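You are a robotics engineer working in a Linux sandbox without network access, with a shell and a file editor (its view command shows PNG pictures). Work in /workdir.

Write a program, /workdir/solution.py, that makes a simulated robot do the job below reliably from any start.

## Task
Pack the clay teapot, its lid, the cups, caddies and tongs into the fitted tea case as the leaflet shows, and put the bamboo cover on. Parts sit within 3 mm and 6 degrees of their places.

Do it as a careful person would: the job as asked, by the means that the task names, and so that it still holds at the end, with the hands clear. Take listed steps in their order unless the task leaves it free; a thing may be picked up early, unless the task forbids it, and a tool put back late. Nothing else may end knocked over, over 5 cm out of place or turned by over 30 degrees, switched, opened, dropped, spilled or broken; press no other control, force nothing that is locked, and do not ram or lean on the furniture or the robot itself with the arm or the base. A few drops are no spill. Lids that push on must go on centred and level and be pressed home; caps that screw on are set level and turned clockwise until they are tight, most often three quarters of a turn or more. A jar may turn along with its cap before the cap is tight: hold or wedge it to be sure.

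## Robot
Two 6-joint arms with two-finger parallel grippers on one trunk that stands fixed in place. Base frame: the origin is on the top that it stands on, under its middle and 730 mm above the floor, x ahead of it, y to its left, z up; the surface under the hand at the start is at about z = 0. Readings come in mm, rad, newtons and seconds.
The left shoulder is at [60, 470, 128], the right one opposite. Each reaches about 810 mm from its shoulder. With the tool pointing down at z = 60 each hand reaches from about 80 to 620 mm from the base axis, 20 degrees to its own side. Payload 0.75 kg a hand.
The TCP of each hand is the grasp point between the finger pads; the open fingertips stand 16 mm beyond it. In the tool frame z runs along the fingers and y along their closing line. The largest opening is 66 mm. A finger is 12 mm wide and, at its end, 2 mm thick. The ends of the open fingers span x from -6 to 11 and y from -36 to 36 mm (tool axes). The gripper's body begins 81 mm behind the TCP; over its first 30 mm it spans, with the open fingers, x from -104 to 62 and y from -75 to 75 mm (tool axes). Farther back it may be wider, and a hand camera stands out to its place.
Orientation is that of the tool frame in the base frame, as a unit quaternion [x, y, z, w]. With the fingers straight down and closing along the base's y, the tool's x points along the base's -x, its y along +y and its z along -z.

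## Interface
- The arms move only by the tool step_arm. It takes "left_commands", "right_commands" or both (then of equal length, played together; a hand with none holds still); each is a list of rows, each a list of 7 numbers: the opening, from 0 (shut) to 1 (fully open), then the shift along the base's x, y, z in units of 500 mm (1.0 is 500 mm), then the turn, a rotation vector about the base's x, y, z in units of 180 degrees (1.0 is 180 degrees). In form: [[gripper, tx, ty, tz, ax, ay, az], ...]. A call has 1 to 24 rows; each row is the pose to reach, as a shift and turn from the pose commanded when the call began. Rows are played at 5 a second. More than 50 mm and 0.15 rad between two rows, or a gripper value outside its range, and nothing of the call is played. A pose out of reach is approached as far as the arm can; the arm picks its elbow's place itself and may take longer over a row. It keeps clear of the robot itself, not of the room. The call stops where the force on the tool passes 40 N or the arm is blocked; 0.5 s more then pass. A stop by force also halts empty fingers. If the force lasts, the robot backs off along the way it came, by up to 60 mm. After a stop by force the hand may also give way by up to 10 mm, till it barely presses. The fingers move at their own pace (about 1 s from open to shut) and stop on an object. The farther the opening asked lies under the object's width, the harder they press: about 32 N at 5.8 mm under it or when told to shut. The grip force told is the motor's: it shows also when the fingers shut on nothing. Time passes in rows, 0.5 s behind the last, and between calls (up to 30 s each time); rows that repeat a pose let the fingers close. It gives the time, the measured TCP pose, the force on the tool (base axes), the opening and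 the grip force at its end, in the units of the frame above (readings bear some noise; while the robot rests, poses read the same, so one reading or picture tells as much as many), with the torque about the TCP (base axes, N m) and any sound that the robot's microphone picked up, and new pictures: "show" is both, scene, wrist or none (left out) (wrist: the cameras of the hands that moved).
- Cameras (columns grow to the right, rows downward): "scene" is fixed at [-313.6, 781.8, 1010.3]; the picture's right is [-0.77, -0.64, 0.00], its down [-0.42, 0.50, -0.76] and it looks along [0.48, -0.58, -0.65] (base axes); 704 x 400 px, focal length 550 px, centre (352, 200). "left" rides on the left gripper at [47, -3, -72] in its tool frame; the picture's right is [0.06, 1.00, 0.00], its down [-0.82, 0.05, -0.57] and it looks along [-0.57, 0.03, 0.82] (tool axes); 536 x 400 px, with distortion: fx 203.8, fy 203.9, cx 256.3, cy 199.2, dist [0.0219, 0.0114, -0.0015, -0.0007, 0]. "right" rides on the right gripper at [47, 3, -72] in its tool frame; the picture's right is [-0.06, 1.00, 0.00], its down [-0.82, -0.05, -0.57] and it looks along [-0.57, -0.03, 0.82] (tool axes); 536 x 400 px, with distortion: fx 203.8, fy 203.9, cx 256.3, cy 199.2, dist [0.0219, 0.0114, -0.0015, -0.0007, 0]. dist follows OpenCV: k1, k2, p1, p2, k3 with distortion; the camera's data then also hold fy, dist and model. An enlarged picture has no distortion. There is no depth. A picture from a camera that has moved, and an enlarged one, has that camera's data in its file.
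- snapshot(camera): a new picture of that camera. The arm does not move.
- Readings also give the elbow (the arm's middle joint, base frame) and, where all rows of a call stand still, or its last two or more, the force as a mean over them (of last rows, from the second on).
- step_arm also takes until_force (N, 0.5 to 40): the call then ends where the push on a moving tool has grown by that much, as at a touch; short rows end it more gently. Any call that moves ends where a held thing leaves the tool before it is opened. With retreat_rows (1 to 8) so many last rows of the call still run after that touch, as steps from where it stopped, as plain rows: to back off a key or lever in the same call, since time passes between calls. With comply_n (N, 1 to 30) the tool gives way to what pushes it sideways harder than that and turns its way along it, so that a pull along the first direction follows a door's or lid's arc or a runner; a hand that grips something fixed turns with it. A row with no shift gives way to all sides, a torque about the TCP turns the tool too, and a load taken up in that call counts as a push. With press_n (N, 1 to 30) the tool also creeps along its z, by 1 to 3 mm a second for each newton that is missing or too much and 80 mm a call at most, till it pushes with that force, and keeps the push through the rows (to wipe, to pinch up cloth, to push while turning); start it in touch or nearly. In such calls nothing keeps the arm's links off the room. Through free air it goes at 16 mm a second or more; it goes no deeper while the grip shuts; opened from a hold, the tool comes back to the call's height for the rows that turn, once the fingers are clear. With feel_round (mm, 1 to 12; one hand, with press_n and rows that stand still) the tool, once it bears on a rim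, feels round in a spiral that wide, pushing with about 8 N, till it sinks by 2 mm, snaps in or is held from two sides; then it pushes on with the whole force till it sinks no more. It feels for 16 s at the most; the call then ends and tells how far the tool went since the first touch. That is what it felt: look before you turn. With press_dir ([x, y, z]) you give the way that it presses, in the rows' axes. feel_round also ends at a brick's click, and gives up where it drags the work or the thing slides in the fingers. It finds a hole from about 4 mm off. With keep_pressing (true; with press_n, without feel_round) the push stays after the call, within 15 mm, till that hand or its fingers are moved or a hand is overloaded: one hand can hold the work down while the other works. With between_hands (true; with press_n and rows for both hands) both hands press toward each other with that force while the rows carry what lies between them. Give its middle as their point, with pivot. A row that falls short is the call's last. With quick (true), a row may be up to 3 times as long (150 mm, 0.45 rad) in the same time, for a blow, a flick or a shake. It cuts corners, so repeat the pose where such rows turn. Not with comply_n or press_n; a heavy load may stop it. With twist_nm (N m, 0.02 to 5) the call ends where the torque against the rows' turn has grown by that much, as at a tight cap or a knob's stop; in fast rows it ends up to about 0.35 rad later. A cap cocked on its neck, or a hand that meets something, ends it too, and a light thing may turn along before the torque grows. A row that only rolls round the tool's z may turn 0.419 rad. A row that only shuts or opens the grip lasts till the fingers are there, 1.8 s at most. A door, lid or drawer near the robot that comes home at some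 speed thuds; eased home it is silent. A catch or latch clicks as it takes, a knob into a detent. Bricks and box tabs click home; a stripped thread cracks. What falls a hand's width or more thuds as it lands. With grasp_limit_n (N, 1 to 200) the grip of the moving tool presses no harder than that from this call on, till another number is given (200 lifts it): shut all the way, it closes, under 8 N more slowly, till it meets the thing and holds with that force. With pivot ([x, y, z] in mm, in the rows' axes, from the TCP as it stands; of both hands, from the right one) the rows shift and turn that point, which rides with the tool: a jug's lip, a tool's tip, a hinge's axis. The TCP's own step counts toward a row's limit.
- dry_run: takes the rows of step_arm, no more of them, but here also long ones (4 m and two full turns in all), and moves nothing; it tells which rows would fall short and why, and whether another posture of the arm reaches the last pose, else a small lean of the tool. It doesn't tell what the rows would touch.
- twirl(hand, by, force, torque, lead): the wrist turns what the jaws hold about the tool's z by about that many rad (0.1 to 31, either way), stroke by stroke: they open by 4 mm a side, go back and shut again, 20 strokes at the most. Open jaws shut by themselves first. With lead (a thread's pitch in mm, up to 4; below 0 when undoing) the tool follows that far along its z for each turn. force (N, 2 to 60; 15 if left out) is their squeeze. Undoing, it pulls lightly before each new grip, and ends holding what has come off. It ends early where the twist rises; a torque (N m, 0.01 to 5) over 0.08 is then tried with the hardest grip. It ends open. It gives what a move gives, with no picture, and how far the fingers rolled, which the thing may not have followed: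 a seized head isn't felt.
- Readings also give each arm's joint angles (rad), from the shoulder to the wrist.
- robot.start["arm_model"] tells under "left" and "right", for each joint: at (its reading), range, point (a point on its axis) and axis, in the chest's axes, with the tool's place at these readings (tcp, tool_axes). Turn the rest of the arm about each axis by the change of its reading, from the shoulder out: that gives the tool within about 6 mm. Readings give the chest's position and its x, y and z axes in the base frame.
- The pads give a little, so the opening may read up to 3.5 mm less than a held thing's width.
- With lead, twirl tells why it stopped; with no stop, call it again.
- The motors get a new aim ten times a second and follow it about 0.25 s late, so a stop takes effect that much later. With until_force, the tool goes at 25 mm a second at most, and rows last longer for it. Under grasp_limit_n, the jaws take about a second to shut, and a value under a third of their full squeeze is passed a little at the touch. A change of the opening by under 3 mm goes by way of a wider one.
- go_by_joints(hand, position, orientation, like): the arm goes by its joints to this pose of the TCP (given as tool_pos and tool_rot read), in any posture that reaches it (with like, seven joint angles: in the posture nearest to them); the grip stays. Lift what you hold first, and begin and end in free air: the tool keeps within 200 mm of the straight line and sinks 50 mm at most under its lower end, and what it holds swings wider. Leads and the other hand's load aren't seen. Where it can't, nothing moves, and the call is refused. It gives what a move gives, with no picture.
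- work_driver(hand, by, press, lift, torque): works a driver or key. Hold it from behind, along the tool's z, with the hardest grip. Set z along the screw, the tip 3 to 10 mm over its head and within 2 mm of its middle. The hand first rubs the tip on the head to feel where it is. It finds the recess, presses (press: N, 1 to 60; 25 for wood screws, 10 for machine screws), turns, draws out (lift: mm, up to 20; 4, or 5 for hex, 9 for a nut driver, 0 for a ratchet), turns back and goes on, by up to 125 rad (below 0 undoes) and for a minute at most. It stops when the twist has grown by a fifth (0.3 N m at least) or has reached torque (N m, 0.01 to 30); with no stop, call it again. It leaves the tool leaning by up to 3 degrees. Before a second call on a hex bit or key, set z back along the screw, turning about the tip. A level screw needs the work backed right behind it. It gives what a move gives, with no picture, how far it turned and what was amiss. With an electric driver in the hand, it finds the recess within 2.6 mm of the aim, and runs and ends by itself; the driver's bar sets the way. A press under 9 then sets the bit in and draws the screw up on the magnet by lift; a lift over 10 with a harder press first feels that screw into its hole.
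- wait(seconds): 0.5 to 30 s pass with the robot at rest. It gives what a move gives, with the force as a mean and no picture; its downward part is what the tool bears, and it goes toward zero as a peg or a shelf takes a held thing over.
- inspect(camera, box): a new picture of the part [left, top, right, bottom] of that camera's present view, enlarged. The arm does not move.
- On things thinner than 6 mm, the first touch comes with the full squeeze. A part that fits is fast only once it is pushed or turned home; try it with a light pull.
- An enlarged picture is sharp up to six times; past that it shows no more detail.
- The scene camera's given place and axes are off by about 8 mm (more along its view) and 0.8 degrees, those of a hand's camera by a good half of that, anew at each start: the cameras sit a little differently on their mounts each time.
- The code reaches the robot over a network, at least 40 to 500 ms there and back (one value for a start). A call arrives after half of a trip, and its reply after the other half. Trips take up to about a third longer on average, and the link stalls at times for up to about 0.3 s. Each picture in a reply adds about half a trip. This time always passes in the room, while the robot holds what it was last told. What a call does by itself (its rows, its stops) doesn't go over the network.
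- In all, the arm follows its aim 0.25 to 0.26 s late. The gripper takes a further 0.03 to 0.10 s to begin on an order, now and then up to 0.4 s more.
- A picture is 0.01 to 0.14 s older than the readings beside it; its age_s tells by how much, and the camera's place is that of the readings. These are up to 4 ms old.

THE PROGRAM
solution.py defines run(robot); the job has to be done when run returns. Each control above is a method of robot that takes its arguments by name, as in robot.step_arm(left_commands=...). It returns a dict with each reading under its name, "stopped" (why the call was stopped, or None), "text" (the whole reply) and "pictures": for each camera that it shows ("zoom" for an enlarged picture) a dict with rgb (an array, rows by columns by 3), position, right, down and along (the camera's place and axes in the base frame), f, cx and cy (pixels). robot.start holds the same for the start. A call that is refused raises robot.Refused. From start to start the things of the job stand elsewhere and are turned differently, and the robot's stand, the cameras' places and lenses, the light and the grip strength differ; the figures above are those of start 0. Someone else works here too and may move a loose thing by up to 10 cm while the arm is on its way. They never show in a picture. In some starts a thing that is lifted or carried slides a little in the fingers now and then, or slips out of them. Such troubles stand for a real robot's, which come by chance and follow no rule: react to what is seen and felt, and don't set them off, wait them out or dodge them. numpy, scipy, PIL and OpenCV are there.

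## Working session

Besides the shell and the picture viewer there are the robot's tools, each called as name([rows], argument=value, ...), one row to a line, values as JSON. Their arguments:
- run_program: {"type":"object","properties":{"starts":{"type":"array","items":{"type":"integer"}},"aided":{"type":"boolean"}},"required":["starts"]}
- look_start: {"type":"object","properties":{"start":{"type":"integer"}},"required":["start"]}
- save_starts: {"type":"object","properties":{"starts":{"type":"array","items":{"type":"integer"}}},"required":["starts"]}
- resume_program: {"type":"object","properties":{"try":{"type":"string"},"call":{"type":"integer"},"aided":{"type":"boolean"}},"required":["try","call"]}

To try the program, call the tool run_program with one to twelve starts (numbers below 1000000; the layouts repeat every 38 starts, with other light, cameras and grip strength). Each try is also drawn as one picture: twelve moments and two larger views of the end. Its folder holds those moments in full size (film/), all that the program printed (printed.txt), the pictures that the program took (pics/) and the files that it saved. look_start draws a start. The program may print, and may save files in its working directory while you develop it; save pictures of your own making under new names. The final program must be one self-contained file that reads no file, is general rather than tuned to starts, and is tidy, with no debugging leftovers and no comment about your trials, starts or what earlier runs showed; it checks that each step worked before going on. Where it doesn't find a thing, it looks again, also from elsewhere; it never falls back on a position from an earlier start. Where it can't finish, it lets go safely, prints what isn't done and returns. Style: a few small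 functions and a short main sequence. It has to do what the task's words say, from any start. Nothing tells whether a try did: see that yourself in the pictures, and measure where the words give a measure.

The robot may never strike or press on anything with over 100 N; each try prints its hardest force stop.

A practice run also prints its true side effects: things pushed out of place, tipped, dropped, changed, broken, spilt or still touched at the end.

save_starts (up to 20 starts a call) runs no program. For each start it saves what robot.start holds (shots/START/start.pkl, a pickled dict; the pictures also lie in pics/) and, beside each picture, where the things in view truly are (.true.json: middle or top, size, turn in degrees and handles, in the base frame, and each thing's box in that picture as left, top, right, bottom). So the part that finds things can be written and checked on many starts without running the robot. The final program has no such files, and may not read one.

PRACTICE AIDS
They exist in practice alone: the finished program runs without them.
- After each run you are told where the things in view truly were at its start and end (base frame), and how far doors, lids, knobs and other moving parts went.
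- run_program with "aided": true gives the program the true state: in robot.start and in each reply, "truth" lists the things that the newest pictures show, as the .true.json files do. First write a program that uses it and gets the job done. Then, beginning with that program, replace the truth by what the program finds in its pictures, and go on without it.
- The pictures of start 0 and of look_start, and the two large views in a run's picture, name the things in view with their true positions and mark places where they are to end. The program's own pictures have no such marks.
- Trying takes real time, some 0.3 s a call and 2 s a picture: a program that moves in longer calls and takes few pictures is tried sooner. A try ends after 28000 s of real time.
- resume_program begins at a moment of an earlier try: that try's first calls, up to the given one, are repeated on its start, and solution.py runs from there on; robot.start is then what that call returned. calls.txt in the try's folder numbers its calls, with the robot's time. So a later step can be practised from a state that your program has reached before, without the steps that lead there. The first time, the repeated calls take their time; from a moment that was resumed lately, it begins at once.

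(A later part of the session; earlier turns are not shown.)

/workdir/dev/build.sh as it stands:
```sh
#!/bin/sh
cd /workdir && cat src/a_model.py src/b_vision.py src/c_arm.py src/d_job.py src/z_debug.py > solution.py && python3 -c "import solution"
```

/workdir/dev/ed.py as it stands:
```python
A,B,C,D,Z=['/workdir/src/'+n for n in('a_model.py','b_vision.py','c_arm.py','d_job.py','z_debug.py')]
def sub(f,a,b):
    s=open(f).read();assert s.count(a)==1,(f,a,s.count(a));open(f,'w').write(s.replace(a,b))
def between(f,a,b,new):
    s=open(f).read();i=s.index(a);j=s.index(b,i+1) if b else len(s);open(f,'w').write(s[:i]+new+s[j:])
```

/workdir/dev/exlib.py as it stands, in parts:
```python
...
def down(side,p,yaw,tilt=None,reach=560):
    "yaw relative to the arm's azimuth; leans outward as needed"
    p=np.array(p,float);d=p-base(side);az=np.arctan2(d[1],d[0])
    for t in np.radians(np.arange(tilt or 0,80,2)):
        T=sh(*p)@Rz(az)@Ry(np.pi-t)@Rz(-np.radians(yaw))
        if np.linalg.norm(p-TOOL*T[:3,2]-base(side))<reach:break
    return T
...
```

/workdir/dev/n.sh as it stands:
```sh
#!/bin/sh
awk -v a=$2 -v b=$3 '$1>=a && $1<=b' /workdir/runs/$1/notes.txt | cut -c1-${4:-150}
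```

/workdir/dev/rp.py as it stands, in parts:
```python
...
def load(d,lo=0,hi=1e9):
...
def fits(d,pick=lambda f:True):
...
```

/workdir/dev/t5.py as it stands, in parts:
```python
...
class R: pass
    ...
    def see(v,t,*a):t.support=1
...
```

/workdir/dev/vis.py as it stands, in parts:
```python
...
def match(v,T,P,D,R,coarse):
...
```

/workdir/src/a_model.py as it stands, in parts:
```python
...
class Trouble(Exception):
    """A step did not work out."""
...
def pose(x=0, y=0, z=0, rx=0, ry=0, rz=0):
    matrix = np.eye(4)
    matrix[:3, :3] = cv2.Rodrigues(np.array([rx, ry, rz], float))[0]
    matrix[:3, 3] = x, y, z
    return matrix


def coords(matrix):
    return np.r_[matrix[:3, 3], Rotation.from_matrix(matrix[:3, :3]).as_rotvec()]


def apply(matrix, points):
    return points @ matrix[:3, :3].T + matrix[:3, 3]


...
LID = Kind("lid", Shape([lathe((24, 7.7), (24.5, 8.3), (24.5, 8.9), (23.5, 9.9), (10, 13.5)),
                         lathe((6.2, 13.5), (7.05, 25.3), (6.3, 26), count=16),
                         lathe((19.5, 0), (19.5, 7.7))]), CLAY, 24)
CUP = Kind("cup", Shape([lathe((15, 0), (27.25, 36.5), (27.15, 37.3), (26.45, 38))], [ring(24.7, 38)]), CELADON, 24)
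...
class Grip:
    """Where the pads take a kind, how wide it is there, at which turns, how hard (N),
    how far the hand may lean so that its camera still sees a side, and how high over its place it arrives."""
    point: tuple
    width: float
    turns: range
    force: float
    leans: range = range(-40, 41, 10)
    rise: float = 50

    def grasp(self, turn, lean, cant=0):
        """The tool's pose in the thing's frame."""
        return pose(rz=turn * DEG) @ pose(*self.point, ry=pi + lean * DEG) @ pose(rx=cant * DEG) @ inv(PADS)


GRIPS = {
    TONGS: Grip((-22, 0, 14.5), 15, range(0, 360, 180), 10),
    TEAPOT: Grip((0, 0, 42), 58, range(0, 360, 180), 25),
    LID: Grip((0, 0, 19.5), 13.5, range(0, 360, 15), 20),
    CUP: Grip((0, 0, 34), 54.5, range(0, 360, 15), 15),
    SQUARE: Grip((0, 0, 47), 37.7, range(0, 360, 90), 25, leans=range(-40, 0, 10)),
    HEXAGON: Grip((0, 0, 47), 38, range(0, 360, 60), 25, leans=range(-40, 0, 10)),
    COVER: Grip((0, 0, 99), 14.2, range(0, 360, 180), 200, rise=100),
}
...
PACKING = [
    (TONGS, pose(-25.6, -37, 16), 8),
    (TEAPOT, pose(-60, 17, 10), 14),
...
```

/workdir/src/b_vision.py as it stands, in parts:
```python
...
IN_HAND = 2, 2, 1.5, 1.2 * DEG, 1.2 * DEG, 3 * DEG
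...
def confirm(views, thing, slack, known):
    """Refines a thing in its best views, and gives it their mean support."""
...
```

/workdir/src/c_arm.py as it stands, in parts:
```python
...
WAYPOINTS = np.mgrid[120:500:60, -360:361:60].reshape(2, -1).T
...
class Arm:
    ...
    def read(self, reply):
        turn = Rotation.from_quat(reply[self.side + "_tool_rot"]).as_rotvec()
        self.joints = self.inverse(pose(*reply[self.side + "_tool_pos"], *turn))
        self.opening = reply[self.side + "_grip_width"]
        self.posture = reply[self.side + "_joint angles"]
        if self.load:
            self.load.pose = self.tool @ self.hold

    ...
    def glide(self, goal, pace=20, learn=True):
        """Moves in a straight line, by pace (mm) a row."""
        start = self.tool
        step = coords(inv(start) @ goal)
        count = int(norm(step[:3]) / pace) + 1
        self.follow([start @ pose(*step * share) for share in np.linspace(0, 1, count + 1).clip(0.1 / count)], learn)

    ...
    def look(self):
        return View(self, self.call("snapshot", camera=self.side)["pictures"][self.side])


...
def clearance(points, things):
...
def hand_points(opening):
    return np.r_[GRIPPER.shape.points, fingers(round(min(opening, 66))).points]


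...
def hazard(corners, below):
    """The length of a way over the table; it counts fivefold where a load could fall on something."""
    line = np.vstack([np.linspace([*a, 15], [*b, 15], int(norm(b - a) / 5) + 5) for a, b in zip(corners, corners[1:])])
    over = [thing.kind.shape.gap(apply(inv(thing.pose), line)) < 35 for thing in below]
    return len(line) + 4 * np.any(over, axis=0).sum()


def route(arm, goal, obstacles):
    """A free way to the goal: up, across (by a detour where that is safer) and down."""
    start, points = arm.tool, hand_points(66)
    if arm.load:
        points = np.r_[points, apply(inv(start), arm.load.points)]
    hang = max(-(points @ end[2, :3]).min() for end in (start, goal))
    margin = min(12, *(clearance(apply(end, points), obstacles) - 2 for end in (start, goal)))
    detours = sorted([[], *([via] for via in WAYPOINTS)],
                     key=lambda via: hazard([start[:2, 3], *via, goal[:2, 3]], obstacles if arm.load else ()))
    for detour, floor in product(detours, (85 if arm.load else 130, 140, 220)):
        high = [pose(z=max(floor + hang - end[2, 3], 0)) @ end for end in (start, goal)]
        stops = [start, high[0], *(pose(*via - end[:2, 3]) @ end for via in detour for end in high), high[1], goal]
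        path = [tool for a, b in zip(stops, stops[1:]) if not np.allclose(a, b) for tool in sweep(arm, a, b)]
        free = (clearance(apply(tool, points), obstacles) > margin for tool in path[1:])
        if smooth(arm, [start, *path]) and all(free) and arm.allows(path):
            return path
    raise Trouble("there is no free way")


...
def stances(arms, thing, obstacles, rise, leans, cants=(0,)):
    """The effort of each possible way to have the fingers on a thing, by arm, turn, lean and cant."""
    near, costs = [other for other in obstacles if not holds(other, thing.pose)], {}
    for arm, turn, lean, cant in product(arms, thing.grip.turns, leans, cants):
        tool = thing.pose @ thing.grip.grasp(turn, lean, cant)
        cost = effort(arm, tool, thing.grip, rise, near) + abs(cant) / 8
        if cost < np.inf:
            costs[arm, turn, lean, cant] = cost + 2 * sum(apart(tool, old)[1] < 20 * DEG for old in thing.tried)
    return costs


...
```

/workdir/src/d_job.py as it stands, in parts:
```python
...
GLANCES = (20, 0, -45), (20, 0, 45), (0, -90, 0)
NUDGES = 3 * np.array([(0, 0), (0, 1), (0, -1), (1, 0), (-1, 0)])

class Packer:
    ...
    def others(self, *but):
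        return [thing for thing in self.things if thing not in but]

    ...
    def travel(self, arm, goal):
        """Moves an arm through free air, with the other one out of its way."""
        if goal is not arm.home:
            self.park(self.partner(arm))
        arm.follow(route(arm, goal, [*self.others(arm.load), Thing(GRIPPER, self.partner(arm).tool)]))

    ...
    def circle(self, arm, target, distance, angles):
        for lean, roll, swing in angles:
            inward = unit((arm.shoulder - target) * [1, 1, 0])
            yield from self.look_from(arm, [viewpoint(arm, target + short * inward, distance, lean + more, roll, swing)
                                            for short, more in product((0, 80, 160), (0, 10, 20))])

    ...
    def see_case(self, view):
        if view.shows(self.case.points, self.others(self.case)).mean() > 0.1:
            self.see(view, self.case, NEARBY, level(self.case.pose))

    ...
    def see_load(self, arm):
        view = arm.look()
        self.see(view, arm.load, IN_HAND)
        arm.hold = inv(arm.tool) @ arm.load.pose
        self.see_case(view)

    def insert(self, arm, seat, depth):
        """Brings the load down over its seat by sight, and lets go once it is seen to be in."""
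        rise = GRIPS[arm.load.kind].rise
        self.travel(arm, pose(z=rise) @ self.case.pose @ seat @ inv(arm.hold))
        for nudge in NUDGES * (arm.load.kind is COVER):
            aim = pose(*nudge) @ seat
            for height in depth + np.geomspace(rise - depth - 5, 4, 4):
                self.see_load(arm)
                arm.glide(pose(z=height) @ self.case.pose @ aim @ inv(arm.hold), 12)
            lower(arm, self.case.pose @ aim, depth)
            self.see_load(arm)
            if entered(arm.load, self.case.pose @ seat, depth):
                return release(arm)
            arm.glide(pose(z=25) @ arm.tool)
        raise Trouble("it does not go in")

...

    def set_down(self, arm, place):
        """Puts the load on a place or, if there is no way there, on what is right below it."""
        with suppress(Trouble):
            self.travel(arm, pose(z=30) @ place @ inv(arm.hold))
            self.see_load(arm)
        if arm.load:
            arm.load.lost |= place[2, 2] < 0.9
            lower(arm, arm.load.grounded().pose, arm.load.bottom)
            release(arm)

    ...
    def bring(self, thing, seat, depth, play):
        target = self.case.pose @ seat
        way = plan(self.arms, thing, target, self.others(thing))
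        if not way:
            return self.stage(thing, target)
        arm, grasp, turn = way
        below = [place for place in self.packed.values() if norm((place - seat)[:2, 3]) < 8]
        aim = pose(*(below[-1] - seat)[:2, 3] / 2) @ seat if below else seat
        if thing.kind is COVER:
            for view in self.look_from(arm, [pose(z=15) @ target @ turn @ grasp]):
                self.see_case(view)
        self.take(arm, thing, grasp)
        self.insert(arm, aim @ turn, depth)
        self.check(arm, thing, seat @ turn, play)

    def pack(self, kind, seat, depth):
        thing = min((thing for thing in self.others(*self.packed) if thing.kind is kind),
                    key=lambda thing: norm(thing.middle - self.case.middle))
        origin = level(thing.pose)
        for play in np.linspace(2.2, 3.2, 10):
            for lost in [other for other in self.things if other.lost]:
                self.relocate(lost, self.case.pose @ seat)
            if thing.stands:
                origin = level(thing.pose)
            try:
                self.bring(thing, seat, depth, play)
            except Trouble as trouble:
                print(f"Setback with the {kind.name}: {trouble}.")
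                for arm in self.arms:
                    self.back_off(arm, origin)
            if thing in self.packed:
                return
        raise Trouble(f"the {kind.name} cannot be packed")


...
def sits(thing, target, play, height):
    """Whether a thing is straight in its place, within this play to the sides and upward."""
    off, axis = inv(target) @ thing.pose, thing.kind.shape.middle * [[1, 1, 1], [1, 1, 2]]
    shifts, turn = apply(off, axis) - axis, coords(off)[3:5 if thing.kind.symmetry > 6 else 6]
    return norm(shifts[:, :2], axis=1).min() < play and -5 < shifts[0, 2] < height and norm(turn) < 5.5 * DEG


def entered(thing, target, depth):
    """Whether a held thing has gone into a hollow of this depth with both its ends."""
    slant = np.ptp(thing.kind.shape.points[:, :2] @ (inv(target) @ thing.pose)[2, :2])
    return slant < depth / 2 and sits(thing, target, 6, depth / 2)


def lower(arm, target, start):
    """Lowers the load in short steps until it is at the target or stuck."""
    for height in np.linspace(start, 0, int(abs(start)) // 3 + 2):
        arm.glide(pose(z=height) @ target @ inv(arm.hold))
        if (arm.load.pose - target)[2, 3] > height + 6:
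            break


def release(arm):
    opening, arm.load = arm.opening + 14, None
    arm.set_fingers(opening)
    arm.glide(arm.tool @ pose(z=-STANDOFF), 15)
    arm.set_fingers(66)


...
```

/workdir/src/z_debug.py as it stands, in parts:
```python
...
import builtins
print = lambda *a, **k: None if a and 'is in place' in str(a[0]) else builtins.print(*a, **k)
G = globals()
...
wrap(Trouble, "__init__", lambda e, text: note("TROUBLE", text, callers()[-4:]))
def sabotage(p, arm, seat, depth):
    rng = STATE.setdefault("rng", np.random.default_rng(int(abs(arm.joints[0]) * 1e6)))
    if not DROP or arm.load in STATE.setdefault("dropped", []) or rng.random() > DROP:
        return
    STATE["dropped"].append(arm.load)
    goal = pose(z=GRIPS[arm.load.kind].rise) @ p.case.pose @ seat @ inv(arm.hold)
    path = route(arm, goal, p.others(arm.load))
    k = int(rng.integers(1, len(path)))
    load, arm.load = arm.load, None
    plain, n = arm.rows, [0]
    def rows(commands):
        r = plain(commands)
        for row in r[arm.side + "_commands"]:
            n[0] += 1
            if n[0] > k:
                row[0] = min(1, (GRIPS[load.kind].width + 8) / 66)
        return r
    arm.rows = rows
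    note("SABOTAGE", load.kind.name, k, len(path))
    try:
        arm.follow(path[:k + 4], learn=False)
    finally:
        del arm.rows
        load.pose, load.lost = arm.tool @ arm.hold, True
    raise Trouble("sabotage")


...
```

View /workdir/runs/017_start148/film.png

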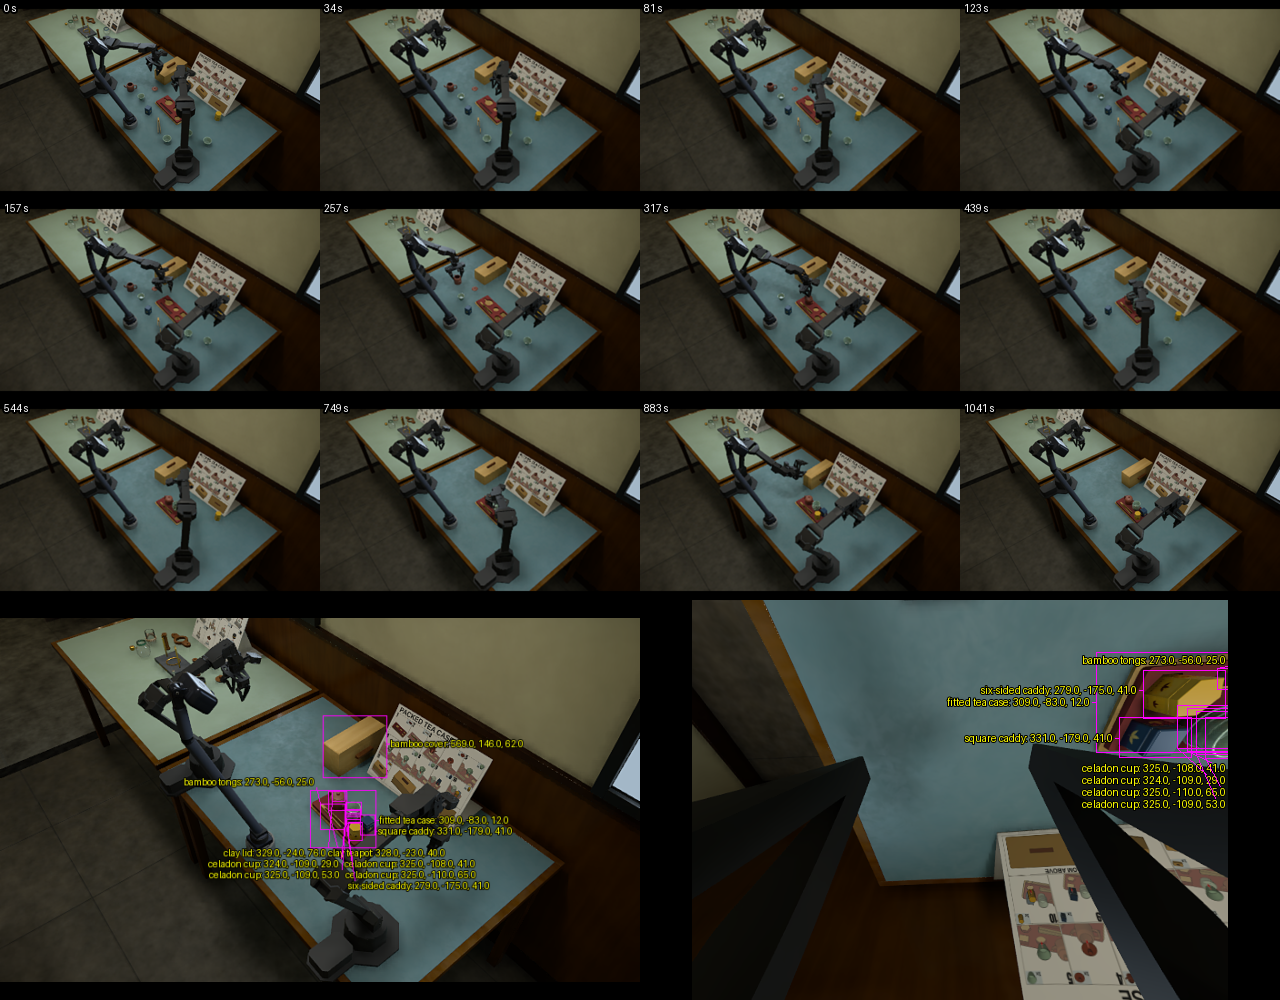

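```bash
cd /workdir/dev && cat > t47.py <<'E'
from rp import *
d='../runs/017_start148'
p,V,C=load(d,0,0)
F=pickle.load(open(d+'/fits.pkl','rb'))
a=p.arms[0];f=[f for f in F if f['kind']=='cover'][-2];a.offsets=f['offsets']
print([(n,q[:3,3].round()) for n,q in f['others'] if n in('leaflet','case')], coords(f['guess']))
for i in (521,522,524,550,562,575):
    n,kw,r=C[i-1];a.read(r);t=a.tool
    print(i,n,len(kw.get('left_commands',[])),r['stopped'] and r['stopped'][:30],t[:3,3].round(),'z',t[:3,2],'wrist',(t[:3,3]-200*t[:3,2]).round(),'elbow',r['left_elbow'],r['left_grip_width'],[l for l in r['text'].split('\n') if 'sound' in l or 'thud' in l])
print(np.array(C[523][1]['left_commands'])[:,1:]*[500,500,500,180,180,180])
E
python3 t47.py; grep -h "do not hold" ../runs/01[2-7]_*/printed.txt | sed 's/Setback with the //' | sort | uniq -c
```

```text
[('case', array([311., -85.,   1.])), ('leaflet', array([ 650., -155.,   -0.]))] [560.56 172.83  61.51   1.56   0.05   0.06]
521 step_arm 2 None [560. 225. 111.] z [ 0.64  0.05 -0.76] wrist [431. 216. 264.] elbow [202.0, 371.0, 380.1] 15.6 []
522 step_arm 4 None [558. 226. 140.] z [ 0.62  0.05 -0.78] wrist [433. 215. 295.] elbow [196.1, 375.1, 385.2] 15.6 []
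524 step_arm 20 stopped in row 10 (left hand): [552. 198. 320.] z [ 0.61  0.07 -0.79] wrist [429. 184. 478.] elbow [207.1, 354.1, 369.9] 0.0 ['heard: thud']
550 step_arm 13 stopped in row 13 (left hand): [487.  61. 175.] z [ 0.98  0.02 -0.18] wrist [290.  57. 210.] elbow [160.0, 287.1, 352.1] 62.8 []
562 step_arm 16 stopped in row 16 (left hand): [488.  49. 174.] z [ 0.98  0.   -0.18] wrist [291.  48. 209.] elbow [161.0, 281.1, 346.0] 63.2 []
575 step_arm 7 stopped in row 7 (left hand):  [489.  59. 175.] z [ 0.98  0.01 -0.19] wrist [292.  57. 212.] elbow [160.9, 288.2, 352.1] 62.4 []
[[  -1.71    1.42   19.91    0.27    0.93    0.14]
 [  -3.01    2.55   47.63    0.27    0.95    0.26]
 [  -4.34    3.68   75.31    0.25    0.97    0.38]
 [  -5.69    4.81  102.94    0.23    0.99    0.51]
 [  -1.75    2.22  109.69    1.45    2.81    0.66]
 [  -2.32    2.73  137.24    1.4     2.85    0.8 ]
 [  -2.98    3.24  164.69    1.33    2.9     0.97]
 [ -16.2   -23.78  165.49    1.11    2.53    1.74]
 [ -30.19  -52.24  165.55    0.96    2.49    1.81]
 [ -50.46  -74.11  165.65    0.85    2.43    1.82]
 [ -71.48  -93.35  165.74    0.74    2.38    1.83]
 [ -92.51 -110.39  165.8     0.63    2.34    1.84]
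 [-113.24 -125.33  165.85    0.53    2.31    1.84]
 [-133.47 -138.33  165.89    0.43    2.29    1.85]
 [-153.01 -149.54  165.91    0.34    2.27    1.85]
 [-171.75 -159.16  165.92    0.26    2.26    1.86]
 [-189.62 -167.36  165.93    0.17    2.25    1.86]
 [-185.28 -183.1   165.5     0.55    2.33   -6.02]
 [-180.86 -196.03  165.52    0.85    2.18  -12.94]
 [-176.85 -207.97  165.48    1.15    2.04  -19.87]]
      1 cover: the fingers do not hold it.
     10 cup: the fingers do not hold it
      1 lid: the fingers do not hold it
      3 six-sided caddy: the fingers do not hold it
      1 six-sided caddy: the fingers do not hold it.
      1 square caddy: the fingers do not hold it
      3 tongs: the fingers do not hold it
```

```bash
cd /workdir/dev && grep "see tongs\|CHECK tongs\|PLAN tongs\|TROUBLE\|shut" ../runs/017_start141/notes.txt | awk '$1<225' | grep -v "| .* [1-5][0-9]\.[0-9] |" | cut -c1-150; grep -h "CHECK cup" ../runs/017_start14{3,7,0}/notes.txt | cut -d' ' -f1-4,12-
```

```text
88 PLAN tongs right lean -10.00 [ 0.78  0.84  0.92  0.12  1.24 -0.72] [ 1.3   0.64  1.24 -0.1   1.4   2.58]
93  see tongs 0.85 (1.1 0.3 -0.2 | -0.7 -0.0 0.1)
95  see tongs 0.76 (0.5 -0.2 -0.4 | -0.6 -0.1 0.1)
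97  see tongs 0.62 (-0.4 0.4 -0.2 | 0.0 0.0 -0.1)
99   shut 12.90
117  see tongs 0.86 (0.4 0.0 -0.9 | 0.6 0.2 0.1) miss (-0.2 0.2 6.8 | 0.7 0.6 0.3) TRUE(-0.7 0.6 8.0 tilt 1)
131  see tongs 0.86 (0.2 -0.1 -0.5 | -0.1 -0.1 0.2) miss (-1.3 0.3 6.6 | 0.4 0.4 0.3) TRUE(-2.6 1.2 8.0 tilt 1)
145  see tongs 0.86 (0.3 -0.1 -0.2 | 0.1 -0.3 0.1) miss (-0.1 0.5 7.4 | 0.3 0.1 0.2) TRUE(-0.7 0.6 8.0 tilt 1)
159  see tongs 0.86 (0.2 0.0 -0.2 | 0.2 -0.2 0.1) miss (-0.1 -0.2 8.0 | 0.5 0.0 0.3) TRUE(-0.7 0.6 8.0 tilt 1)
173  see tongs 0.86 (0.2 -0.1 -0.6 | 0.0 0.1 0.2) miss (-1.2 0.3 7.0 | 0.3 0.6 0.3) TRUE(-1.6 0.9 8.0 tilt 1)
174 TROUBLE it does not go in ['lenient_pack', 'pack', 'bring', 'insert']
179  see tongs 0.83 (0.1 -0.3 -0.7 | -1.1 -0.3 0.2)
194 PLAN tongs right lean -10.00 [ 0.78  0.84  0.93  0.1   1.24 -0.72] [ 1.3   0.65  1.22 -0.1   1.42  2.57]
197  see tongs 0.85 (0.0 -0.2 -0.1 | -0.6 -0.1 -0.2)
199  see tongs 0.77 (0.0 0.1 -0.2 | -0.6 -0.1 0.1)
201  see tongs 0.67 (0.9 -0.1 -0.6 | -0.3 -0.0 0.1)
203   shut 13.20
221  see tongs 0.80 (0.8 -0.2 -0.3 | -0.2 0.6 -0.1) miss (0.5 -0.3 0.0 | -0.2 0.7 -0.3) TRUE(-0.7 0.6 1.0 tilt 0)
235 CHECK cup 0.63 miss (0.2 0.9 -0.5 | -0.2 -0.4 -0.2) TRUE(-1.5 1.1 0.0 tilt 0)
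267 CHECK cup 0.63 miss (-0.7 0.7 -0.4 | 0.1 0.1 0.1) TRUE(-1.8 -0.3 0.0 tilt 0)
299 CHECK cup 0.69 miss (-1.6 0.9 -0.9 | 0.1 0.7 -0.1) TRUE(-1.7 -0.8 0.0 tilt 0)
331 CHECK cup 0.70 miss (-0.7 1.4 -1.0 | 0.3 -1.7 -0.6) TRUE(-2.8 0.6 0.0 tilt 0)
216 CHECK cup 0.55 miss (0.1 0.7 -0.3 | 0.3 -0.0 0.0) TRUE(-0.5 0.4 0.0 tilt 0)
257 CHECK cup 0.60 miss (0.3 0.3 -0.3 | 0.0 0.4 0.4) TRUE(0.4 0.3 0.0 tilt 0)
290 CHECK cup 0.67 miss (-1.9 0.8 -0.5 | 0.6 -0.3 -0.1) TRUE(-2.6 0.2 0.0 tilt 0)
322 CHECK cup 0.74 miss (-2.1 2.3 -0.4 | 0.4 -0.3 -0.0) TRUE(-2.6 1.2 0.0 tilt 0)
359 CHECK cup 0.60 miss (-1.6 -0.5 -0.3 | -0.5 -0.0 0.1) TRUE(-2.6 0.2 0.0 tilt 0)
220 CHECK cup 0.58 miss (-0.1 0.5 -0.4 | 0.1 0.2 -0.0) TRUE(-0.7 -0.2 0.0 tilt 0)
254 CHECK cup 0.68 miss (0.2 -0.0 -0.5 | -0.5 -0.1 0.1) TRUE(0.3 -0.3 0.0 tilt 0)
288 CHECK cup 0.67 miss (2.7 1.3 -1.7 | 0.2 -1.0 -0.9) TRUE(1.3 -0.3 0.0 tilt 0)
323 CHECK cup 0.74 miss (0.1 0.2 -1.2 | 0.1 0.9 0.4) TRUE(0.2 -1.3 0.0 tilt 0)
365 CHECK cup 0.93 miss (0.3 0.1 -0.0 | -0.0 -0.0 0.0) TRUE(0.6 -0.4 0.0 tilt 0)
```

```bash
cd /workdir/dev && ./n.sh 017_start147 274 290 150; cat > t48.py <<'E'
import sys,re,glob,numpy as np
np.set_printoptions(precision=2,suppress=True,linewidth=200)
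pat=re.compile(r'(\d+) +(see|CHECK) cup ([\d.]+) \(.*miss \((.*)\) TRUE\((\S+) (\S+) (\S+) tilt (\S+)\)')
R=[]
for d in sorted(sum([glob.glob('/workdir/runs/%s_*'%a) for a in sys.argv[1:]],[])):
    h=[]
    for l in open(d+'/notes.txt'):
        m=pat.match(l)
        if not m:continue
        h.append(np.r_[np.array(m[4].replace('|','').split(),float)[:2],np.array(m.groups()[4:6],float)])
        if m[2]=='CHECK':R.append(np.r_[h[-2],h[-1]])
R=np.array(R);n=lambda a:np.percentile(np.hypot(*a.T),[50,75,90,97,100])
print(len(R),'pre meas',n(R[:,:2]),'pre true',n(R[:,2:4]),'pre err',n(R[:,:2]-R[:,2:4]))
print('chk meas',n(R[:,4:6]),'true',n(R[:,6:8]),'err',n(R[:,4:6]-R[:,6:8]))
big=np.hypot(*R[:,6:8].T)>1.9;print(R[big])
E
python3 t48.py 013 015 016 017
```

```text
274  see cup 0.71 (-0.0 -0.1 0.1 | -0.0 -0.0 1.4) miss (-1.3 0.8 37.4 | -0.6 0.4 1.7) TRUE(-1.7 1.1 39.0 tilt 1)
274  see case 0.73 (-0.0 -0.2 0.2 | -0.0 0.1 -0.0)
275   glide insert 112.13 (2.4 1.1 3.1 | 0.1 0.3 0.2) [8.0, 15.8, -1.5]
276  see cup 0.59 (-0.1 -0.1 0.1 | 0.1 0.1 0.1) miss (-1.3 -0.5 25.9 | -0.2 0.2 -0.1) TRUE(-1.7 -0.9 26.0 tilt 0)
276  see case 0.81 (-0.0 0.1 0.5 | -0.1 0.0 0.0)
277   glide insert 104.55 (3.7 0.7 3.9 | 0.1 0.2 -0.0) [2.1, 1.7, 4.5]
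278  see cup 0.71 (0.1 0.1 -0.2 | -0.2 -0.0 0.3) miss (-0.9 -1.1 16.5 | -0.4 -0.1 0.3) TRUE(-1.7 -1.9 17.0 tilt 1)
278  see case 0.92 (-0.2 -0.1 0.5 | -0.0 0.0 0.2)
279   glide insert 100.90 (1.7 1.3 3.6 | -0.2 0.3 -0.1) [-5.9, -13.2, 0.4]
280   glide lower 96.90 (2.0 1.1 1.8 | -0.2 0.4 -0.1) [7.9, 17.2, -2.3]
281   glide lower 94.10 (0.5 0.3 0.0 | -0.1 -0.2 -0.1) [7.8, 16.8, -1.2]
282   glide lower 91.30 (-1.8 -0.5 -0.3 | 0.0 -0.7 0.0) [-2.4, -4.6, 1.8]
283   glide lower 88.50 (0.7 -0.5 2.2 | 0.0 0.2 0.1) [-6.3, -13.6, -1.2]
284   glide lower 85.70 (-0.0 0.5 0.1 | -0.2 0.2 -0.2) [3.5, 6.9, -4.2]
285   glide lower 82.90 (0.9 1.9 0.9 | -0.2 -0.1 -0.1) [5.6, 8.3, 7.4]
286  see cup 0.70 (0.1 0.2 -0.1 | -0.4 0.1 -0.1) miss (-1.9 0.5 -1.3 | -0.3 0.2 0.1) TRUE(-2.7 0.1 0.0 tilt 1)
286  see case 0.92 (0.0 -0.1 -0.1 | -0.1 0.0 -0.0)
288   glide release 137.17 (-2.2 0.3 -1.3 | 0.2 -0.4 0.3) [7.5, 14.6, -0.1]
290  see case 0.80 (0.1 0.3 0.0 | -0.0 0.1 -0.2)
290 CHECK cup 0.67 (-1.9 0.8 -0.5 | 0.6 -0.3 -0.1) miss (-1.9 0.8 -0.5 | 0.6 -0.3 -0.1) TRUE(-2.6 0.2 0.0 tilt 0)
174 pre meas [0.71 1.   1.47 1.88 2.63] pre true [0.92 1.3  1.74 2.35 2.82] pre err [0.66 1.1  1.4  1.86 2.44]
chk meas [1.01 1.53 1.97 2.94 3.24] true [0.99 1.36 1.86 2.37 2.86] err [0.81 1.21 1.65 2.13 3.7 ]
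[[-0.2 -0.2 -0.7 -0.6 -0.1 -0.8 -0.9 -2.2]
 [-0.8  1.6 -1.4  1.7 -0.5  1.8 -1.4  1.9]
 [-1.2  0.9 -2.3  1.4 -0.7  1.6 -1.2  1.6]
 [ 0.7  0.1  0.6  0.2  1.5  0.5  1.3  1.4]
 [-0.7 -0.2 -2.1 -0.2 -1.7 -0.6 -2.6 -0.3]
 [ 0.   0.2  0.3  0.7  0.3  0.6  1.2  1.5]
 [ 1.7 -0.5  0.7 -0.9  1.5 -0.4  0.9 -1.8]
 [-0.6  1.1 -1.7 -0.7 -1.4  0.2 -1.9 -0.5]
 [-0.3  0.5 -1.2 -0.6 -1.3  0.4 -1.9 -0.5]
 [ 0.1  0.  -2.3 -0.2 -0.7  1.4 -2.8  0.6]
 [-1.   0.2 -2.4 -1.2 -1.2 -0.9 -1.3 -1.4]
 [-1.9  0.5 -2.7  0.1 -1.9  0.8 -2.6  0.2]
 [-0.4  2.6 -0.7  1.9 -2.1  2.3 -2.6  1.2]
 [ 0.2  0.  -0.6 -0.1 -1.6 -0.5 -2.6  0.2]]
```

```bash
cd /workdir/dev && cp -r ../src ../old/src_017 && python3 - <<'E'
from ed import *
sub(A,'''    """Where the pads take a kind, how wide it is there, at which turns, how hard (N),
    how far the hand may lean so that its camera still sees a side, and how high over its place it arrives."""''',
'''    """Where the pads take a kind, how wide it is there, at which turns, how hard (N), how far the hand may lean
    so that its camera still sees a side, how high over its place it arrives, and how far it is nudged if it catches."""''')
sub(A,"    rise: float = 50\n","    rise: float = 50\n    nudge: float = 1\n")
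sub(A,"54.5, range(0, 360, 15), 15),","54.5, range(0, 360, 15), 15, nudge=0),")
sub(A,"200, rise=100),","200, rise=100, nudge=3),")
sub(A,"pose(-25.6, -37, 16)","pose(-25.3, -37, 16)")
sub(D,"NUDGES = 3 * np.array(","NUDGES = np.array(")
between(D,"    def insert(self","    def set_down",'''    def insert(self, arm, seat, depth, play):
        """Brings the load down over its seat by sight, and lets go once it is seen to be in."""
        grip = GRIPS[arm.load.kind]
        self.travel(arm, pose(z=grip.rise) @ self.case.pose @ seat @ inv(arm.hold))
        for nudge in grip.nudge * NUDGES:
            aim = pose(*nudge) @ seat
            for height in depth + np.geomspace(grip.rise - depth - 5, 4, 4):
                self.see_load(arm)
                arm.glide(pose(z=height) @ self.case.pose @ aim @ inv(arm.hold), 12)
            lower(arm, self.case.pose @ aim, depth)
            self.see_load(arm)
            if entered(arm.load, self.case.pose @ seat, play, depth):
                return release(arm)
            arm.glide(pose(z=25) @ arm.tool)
        raise Trouble("it does not go in")

    def check(self, arm, thing, seat, play):
        """Makes sure that a thing sits in its place; if one view leaves a doubt, from three more sides."""
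        view = arm.look()
        self.see_case(view)
        target, height = self.case.pose @ seat, 5.5 if thing.kind is LID else 3.3
        self.see(view, thing, IN_HAND, target)
        if thing.support < 0.55:
            views = list(self.circle(arm, thing.middle, 170, GLANCES))
            thing.lost = confirm(views, thing, IN_HAND, self.others(thing)).support < 0.35
        thing.lost |= not sits(thing, target, SNUG, height)
        if thing.lost or not sits(thing, target, play, height):
            raise Trouble("it does not sit right")
        self.packed[thing] = inv(self.case.pose) @ thing.pose
        print(f"In place: {thing.kind.name}, seen {norm((thing.pose - target)[:2, 3]):.1f} mm off.")

''')
sub(D,"NUDGES = np.array([(0, 0), (0, 1), (0, -1), (1, 0), (-1, 0)])\n",'''NUDGES = np.array([(0, 0), (0, 1), (0, -1), (1, 0), (-1, 0)])
# A part that has sunk into a snug hollow is centred by it, even if it is seen this far off. Only the cups have room.
SNUG = 5
''')
sub(D,"self.insert(arm, aim @ turn, depth)","self.insert(arm, aim @ turn, depth, play - 0.6)")
sub(D,"        for play in np.linspace(2.2, 3.2, 10):\n","        for attempt in range(10):\n")
sub(D,"self.bring(thing, seat, depth, play)\n","self.bring(thing, seat, depth, 2.2 + attempt / 10 if kind is CUP else SNUG)\n")
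sub(D,"def entered(thing, target, depth):","def entered(thing, target, play, depth):")
sub(D,"sits(thing, target, 6, depth / 2)","sits(thing, target, play, depth / 2)")
between(C,"    margin = min(12,","        high = [",'''    margin = min(14, clearance(apply(start, points), obstacles), max(clearance(apply(goal, points), obstacles), 2)) - 2
    detours = [(hazard([start[:2, 3], *via, goal[:2, 3]], obstacles if arm.load else ()), via)
               for via in ([], *WAYPOINTS[:, None])]
    ways = product(detours, (85, 140, 220) if arm.load else (130, 160, 220))
    for (_, detour), floor in sorted(ways, key=lambda way: way[0][0] * way[1]):
''')
sub(C,'''        if cost < np.inf:
            costs[arm''','''        if cost < np.inf and clearance(apply(tool, hand_points(thing.grip.width + 24)), [thing]) > -3:
            costs[arm''')
sub(Z,"def sabotage(p, arm, seat, depth):","def sabotage(p, arm, seat, depth, play):")
E
./build.sh; sed -n '/^def route/,/^def effort/p' ../src/c_arm.py; cat t5.py
```

```text
def route(arm, goal, obstacles):
    """A free way to the goal: up, across (by a detour where that is safer) and down."""
    start, points = arm.tool, hand_points(66)
    if arm.load:
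        points = np.r_[points, apply(inv(start), arm.load.points)]
    hang = max(-(points @ end[2, :3]).min() for end in (start, goal))
    margin = min(14, clearance(apply(start, points), obstacles), max(clearance(apply(goal, points), obstacles), 2)) - 2
    detours = [(hazard([start[:2, 3], *via, goal[:2, 3]], obstacles if arm.load else ()), via)
               for via in ([], *WAYPOINTS[:, None])]
    ways = product(detours, (85, 140, 220) if arm.load else (130, 160, 220))
    for (_, detour), floor in sorted(ways, key=lambda way: way[0][0] * way[1]):
        high = [pose(z=max(floor + hang - end[2, 3], 0)) @ end for end in (start, goal)]
        stops = [start, high[0], *(pose(*via - end[:2, 3]) @ end for via in detour for end in high), high[1], goal]
        path = [tool for a, b in zip(stops, stops[1:]) if not np.allclose(a, b) for tool in sweep(arm, a, b)]
        free = (clearance(apply(tool, points), obstacles) > margin for tool in path[1:])
        if smooth(arm, [start, *path]) and all(free) and arm.allows(path):
            return path
    raise Trouble("there is no free way")


def effort(arm, tool, grip, rise, obstacles):
import sys,pickle,time;sys.path[:0]=['/workdir','/workdir/dev']
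from solution import *
import solution as S
import lay;S.DROP=0
class R: pass
REST={TEAPOT:[(43,0),(181,90)],CUP:[(37,0),(125,72),(181,180)],LID:[(80,0),(181,137.5)],SQUARE:[(31,0),(149,90),(181,180)],HEXAGON:[(31,0),(149,90),(181,180)]}
def settle(t,tilt=None,yaw=None):
    if tilt is None:
        now=np.arccos(t.pose[2,2].clip(-1,1))/DEG;tilt=[b for a,b in REST.get(t.kind,[(181,0)]) if now<a][0];yaw=np.arctan2(t.pose[1,2],t.pose[0,2])
    m=t.middle
    if tilt==0:t.pose=level(t.pose);return
    t.pose=pose(*m,rz=yaw)@pose(ry=tilt*DEG)@pose(rz=pi/2+.53*(t.kind is TEAPOT))@pose(*-t.kind.shape.middle);t.pose=t.grounded().pose
def trial(n):
    s=n%38;rng=np.random.default_rng(n)
    r=R();r.start=pickle.load(open(f'shots/{s}/start.pkl','rb'));LAST['truth']=lay.things(s);NOTES.clear()
    p=Packer(r);p.things+=[t for k in NAMES.values() for t in truth(k)];p.case=[t for t in p.things if t.kind is CASE][0];out=[];t0=time.time()
    if n>37:
        for t in p.things:
            if t.kind in GRIPS:
                for _ in range(50):
                    m=Thing(t.kind,pose(*unit(rng.normal(size=2))*rng.uniform(30,100))@t.pose@pose(rz=rng.normal()*.3))
                    if n>999 and t.kind in REST:settle(m,rng.choice([b for a,b in REST[t.kind]]),rng.uniform(0,7))
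                    if clearance(m.points,p.others(t))>15 and m.points[:,0].min()>-40 and min(norm((m.middle-a.shoulder)[:2]) for a in p.arms)<620:t.pose=m.pose;break
    def follow(a,path):
        a.joints=a.inverse(path[-1])
        if a.load:a.load.pose=a.tool@a.hold
    for a in p.arms:
        a.follow=lambda path,learn=0,a=a:follow(a,path);a.look=lambda:1;a.allows=lambda path:True;a.set_fingers=lambda *a,**k:0;a.anchor=lambda:0
    def relocate(t,*h):t.lost=False;t.tried=();settle(t)
    def see(v,t,*a):t.support=1
    p.see=see;p.see_case=lambda *a:0;p.relocate=relocate;S.tell_top=lambda *a:0;LAST.update(left_ft_force=0,right_ft_force=0)
    def pr(s):
        if 'reach' in s:raise KeyError
        out.append(s)
    S.print=pr
    c=[len(p.survey())]+[len(list(p.circle(a,p.case.middle,160,AROUND))) for a in p.arms]
    if sum(c)<25:out.append(str(c))
    for kind,seat,depth in PACKING:
        try:p.pack(kind,seat,depth)
        except KeyError:
            t=[t for t in p.things if t.lost][0];p.things.remove(t);out.append('UNREACH %s %s %d;'%(kind.name,t.middle[:2].round(),np.arccos(t.pose[2,2].clip(-1,1))/DEG))
        except Trouble as e:out.append(str(e))
    for a in p.arms:p.park(a)
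    print(n,*out,'stagings',sum('SETDOWN' in x for x in NOTES),round(time.time()-t0),'s',flush=True)
if __name__=='__main__':
    import multiprocessing as mp
    mp.Pool(2).map(trial,list(map(int,sys.argv[1:])),1)
```

```bash
cd /workdir/dev && python3 - <<'E'
from ed import *
between(C,"    detours = [(hazard","        high = [",'''    ways = product([[], *WAYPOINTS[:, None]], (85 if arm.load else 130, 150, 220))
    below = obstacles if arm.load else ()
    for detour, floor in sorted(ways, key=lambda way: way[1] * hazard([start[:2, 3], *way[0], goal[:2, 3]], below)):
''')
sub(C,"up, across (by a detour where that is safer) and down.","up no higher than needed, across (by a detour where that is safer) and down.")
sub(A,"""how high over its place it arrives, and how far it is nudged if it catches.""","""how high over its place it arrives, and how far to nudge it if it catches.""")
E
sed -i "s/    def pr(s):/    def pr(s,*a):\n        if 'In place' in s:return/" t5.py; ./build.sh; sed -i "s/'is in place'/'In place'/" ../src/z_debug.py; ./build.sh; cd ..; awk 'length>120 {print FILENAME":"FNR": "length}' src/[a-d]*.py; OMP_NUM_THREADS=1 timeout 570 python3 dev/t5.py $(seq 0 37) $(seq 1000 1011) | cut -c1-200 | paste -sd'|' | sed 's/stagings //g'
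```

```text
0 0 12 s|1 0 14 s|2 0 12 s|3 0 14 s|4 0 14 s|5 0 15 s|6 0 15 s|7 0 15 s|8 0 12 s|9 0 13 s|10 0 12 s|11 0 12 s|12 1 14 s|13 0 12 s|14 0 14 s|15 0 13 s|16 0 14 s|17 0 13 s|18 0 14 s|19 0 13 s|20 0 17 s|21 0 19 s|22 0 17 s|23 0 19 s|24 0 17 s|25 0 16 s|26 0 17 s|27 0 14 s|29 0 10 s|28 0 13 s|30 0 12 s|31 0 12 s|32 0 12 s|33 0 12 s|34 0 10 s|35 0 11 s|36 0 11 s|37 0 9 s|1001 4 26 s|1000 6 85 s|1002 6 64 s|1004 4 52 s|1003 8 82 s|1005 4 56 s|1007 8 84 s
```

```bash
cd /workdir; (OMP_NUM_THREADS=1 timeout 1200 python3 dev/t5.py 1006 1008 1009 1010 1011 1012 1013 1014 > dev/t5a.txt 2>&1 &) ; sleep 420; cat dev/t5a.txt
```

```text
1008 stagings 8 62 s
1009 stagings 7 64 s
1006 GAVE UP the lid cannot be packed stagings 12 143 s
1010 Setback with the cup: there is no free way. stagings 4 59 s
1011 Setback with the cup: there is no free way. stagings 7 52 s
1012 stagings 3 79 s
1013 stagings 3 71 s
1014 stagings 4 39 s
```

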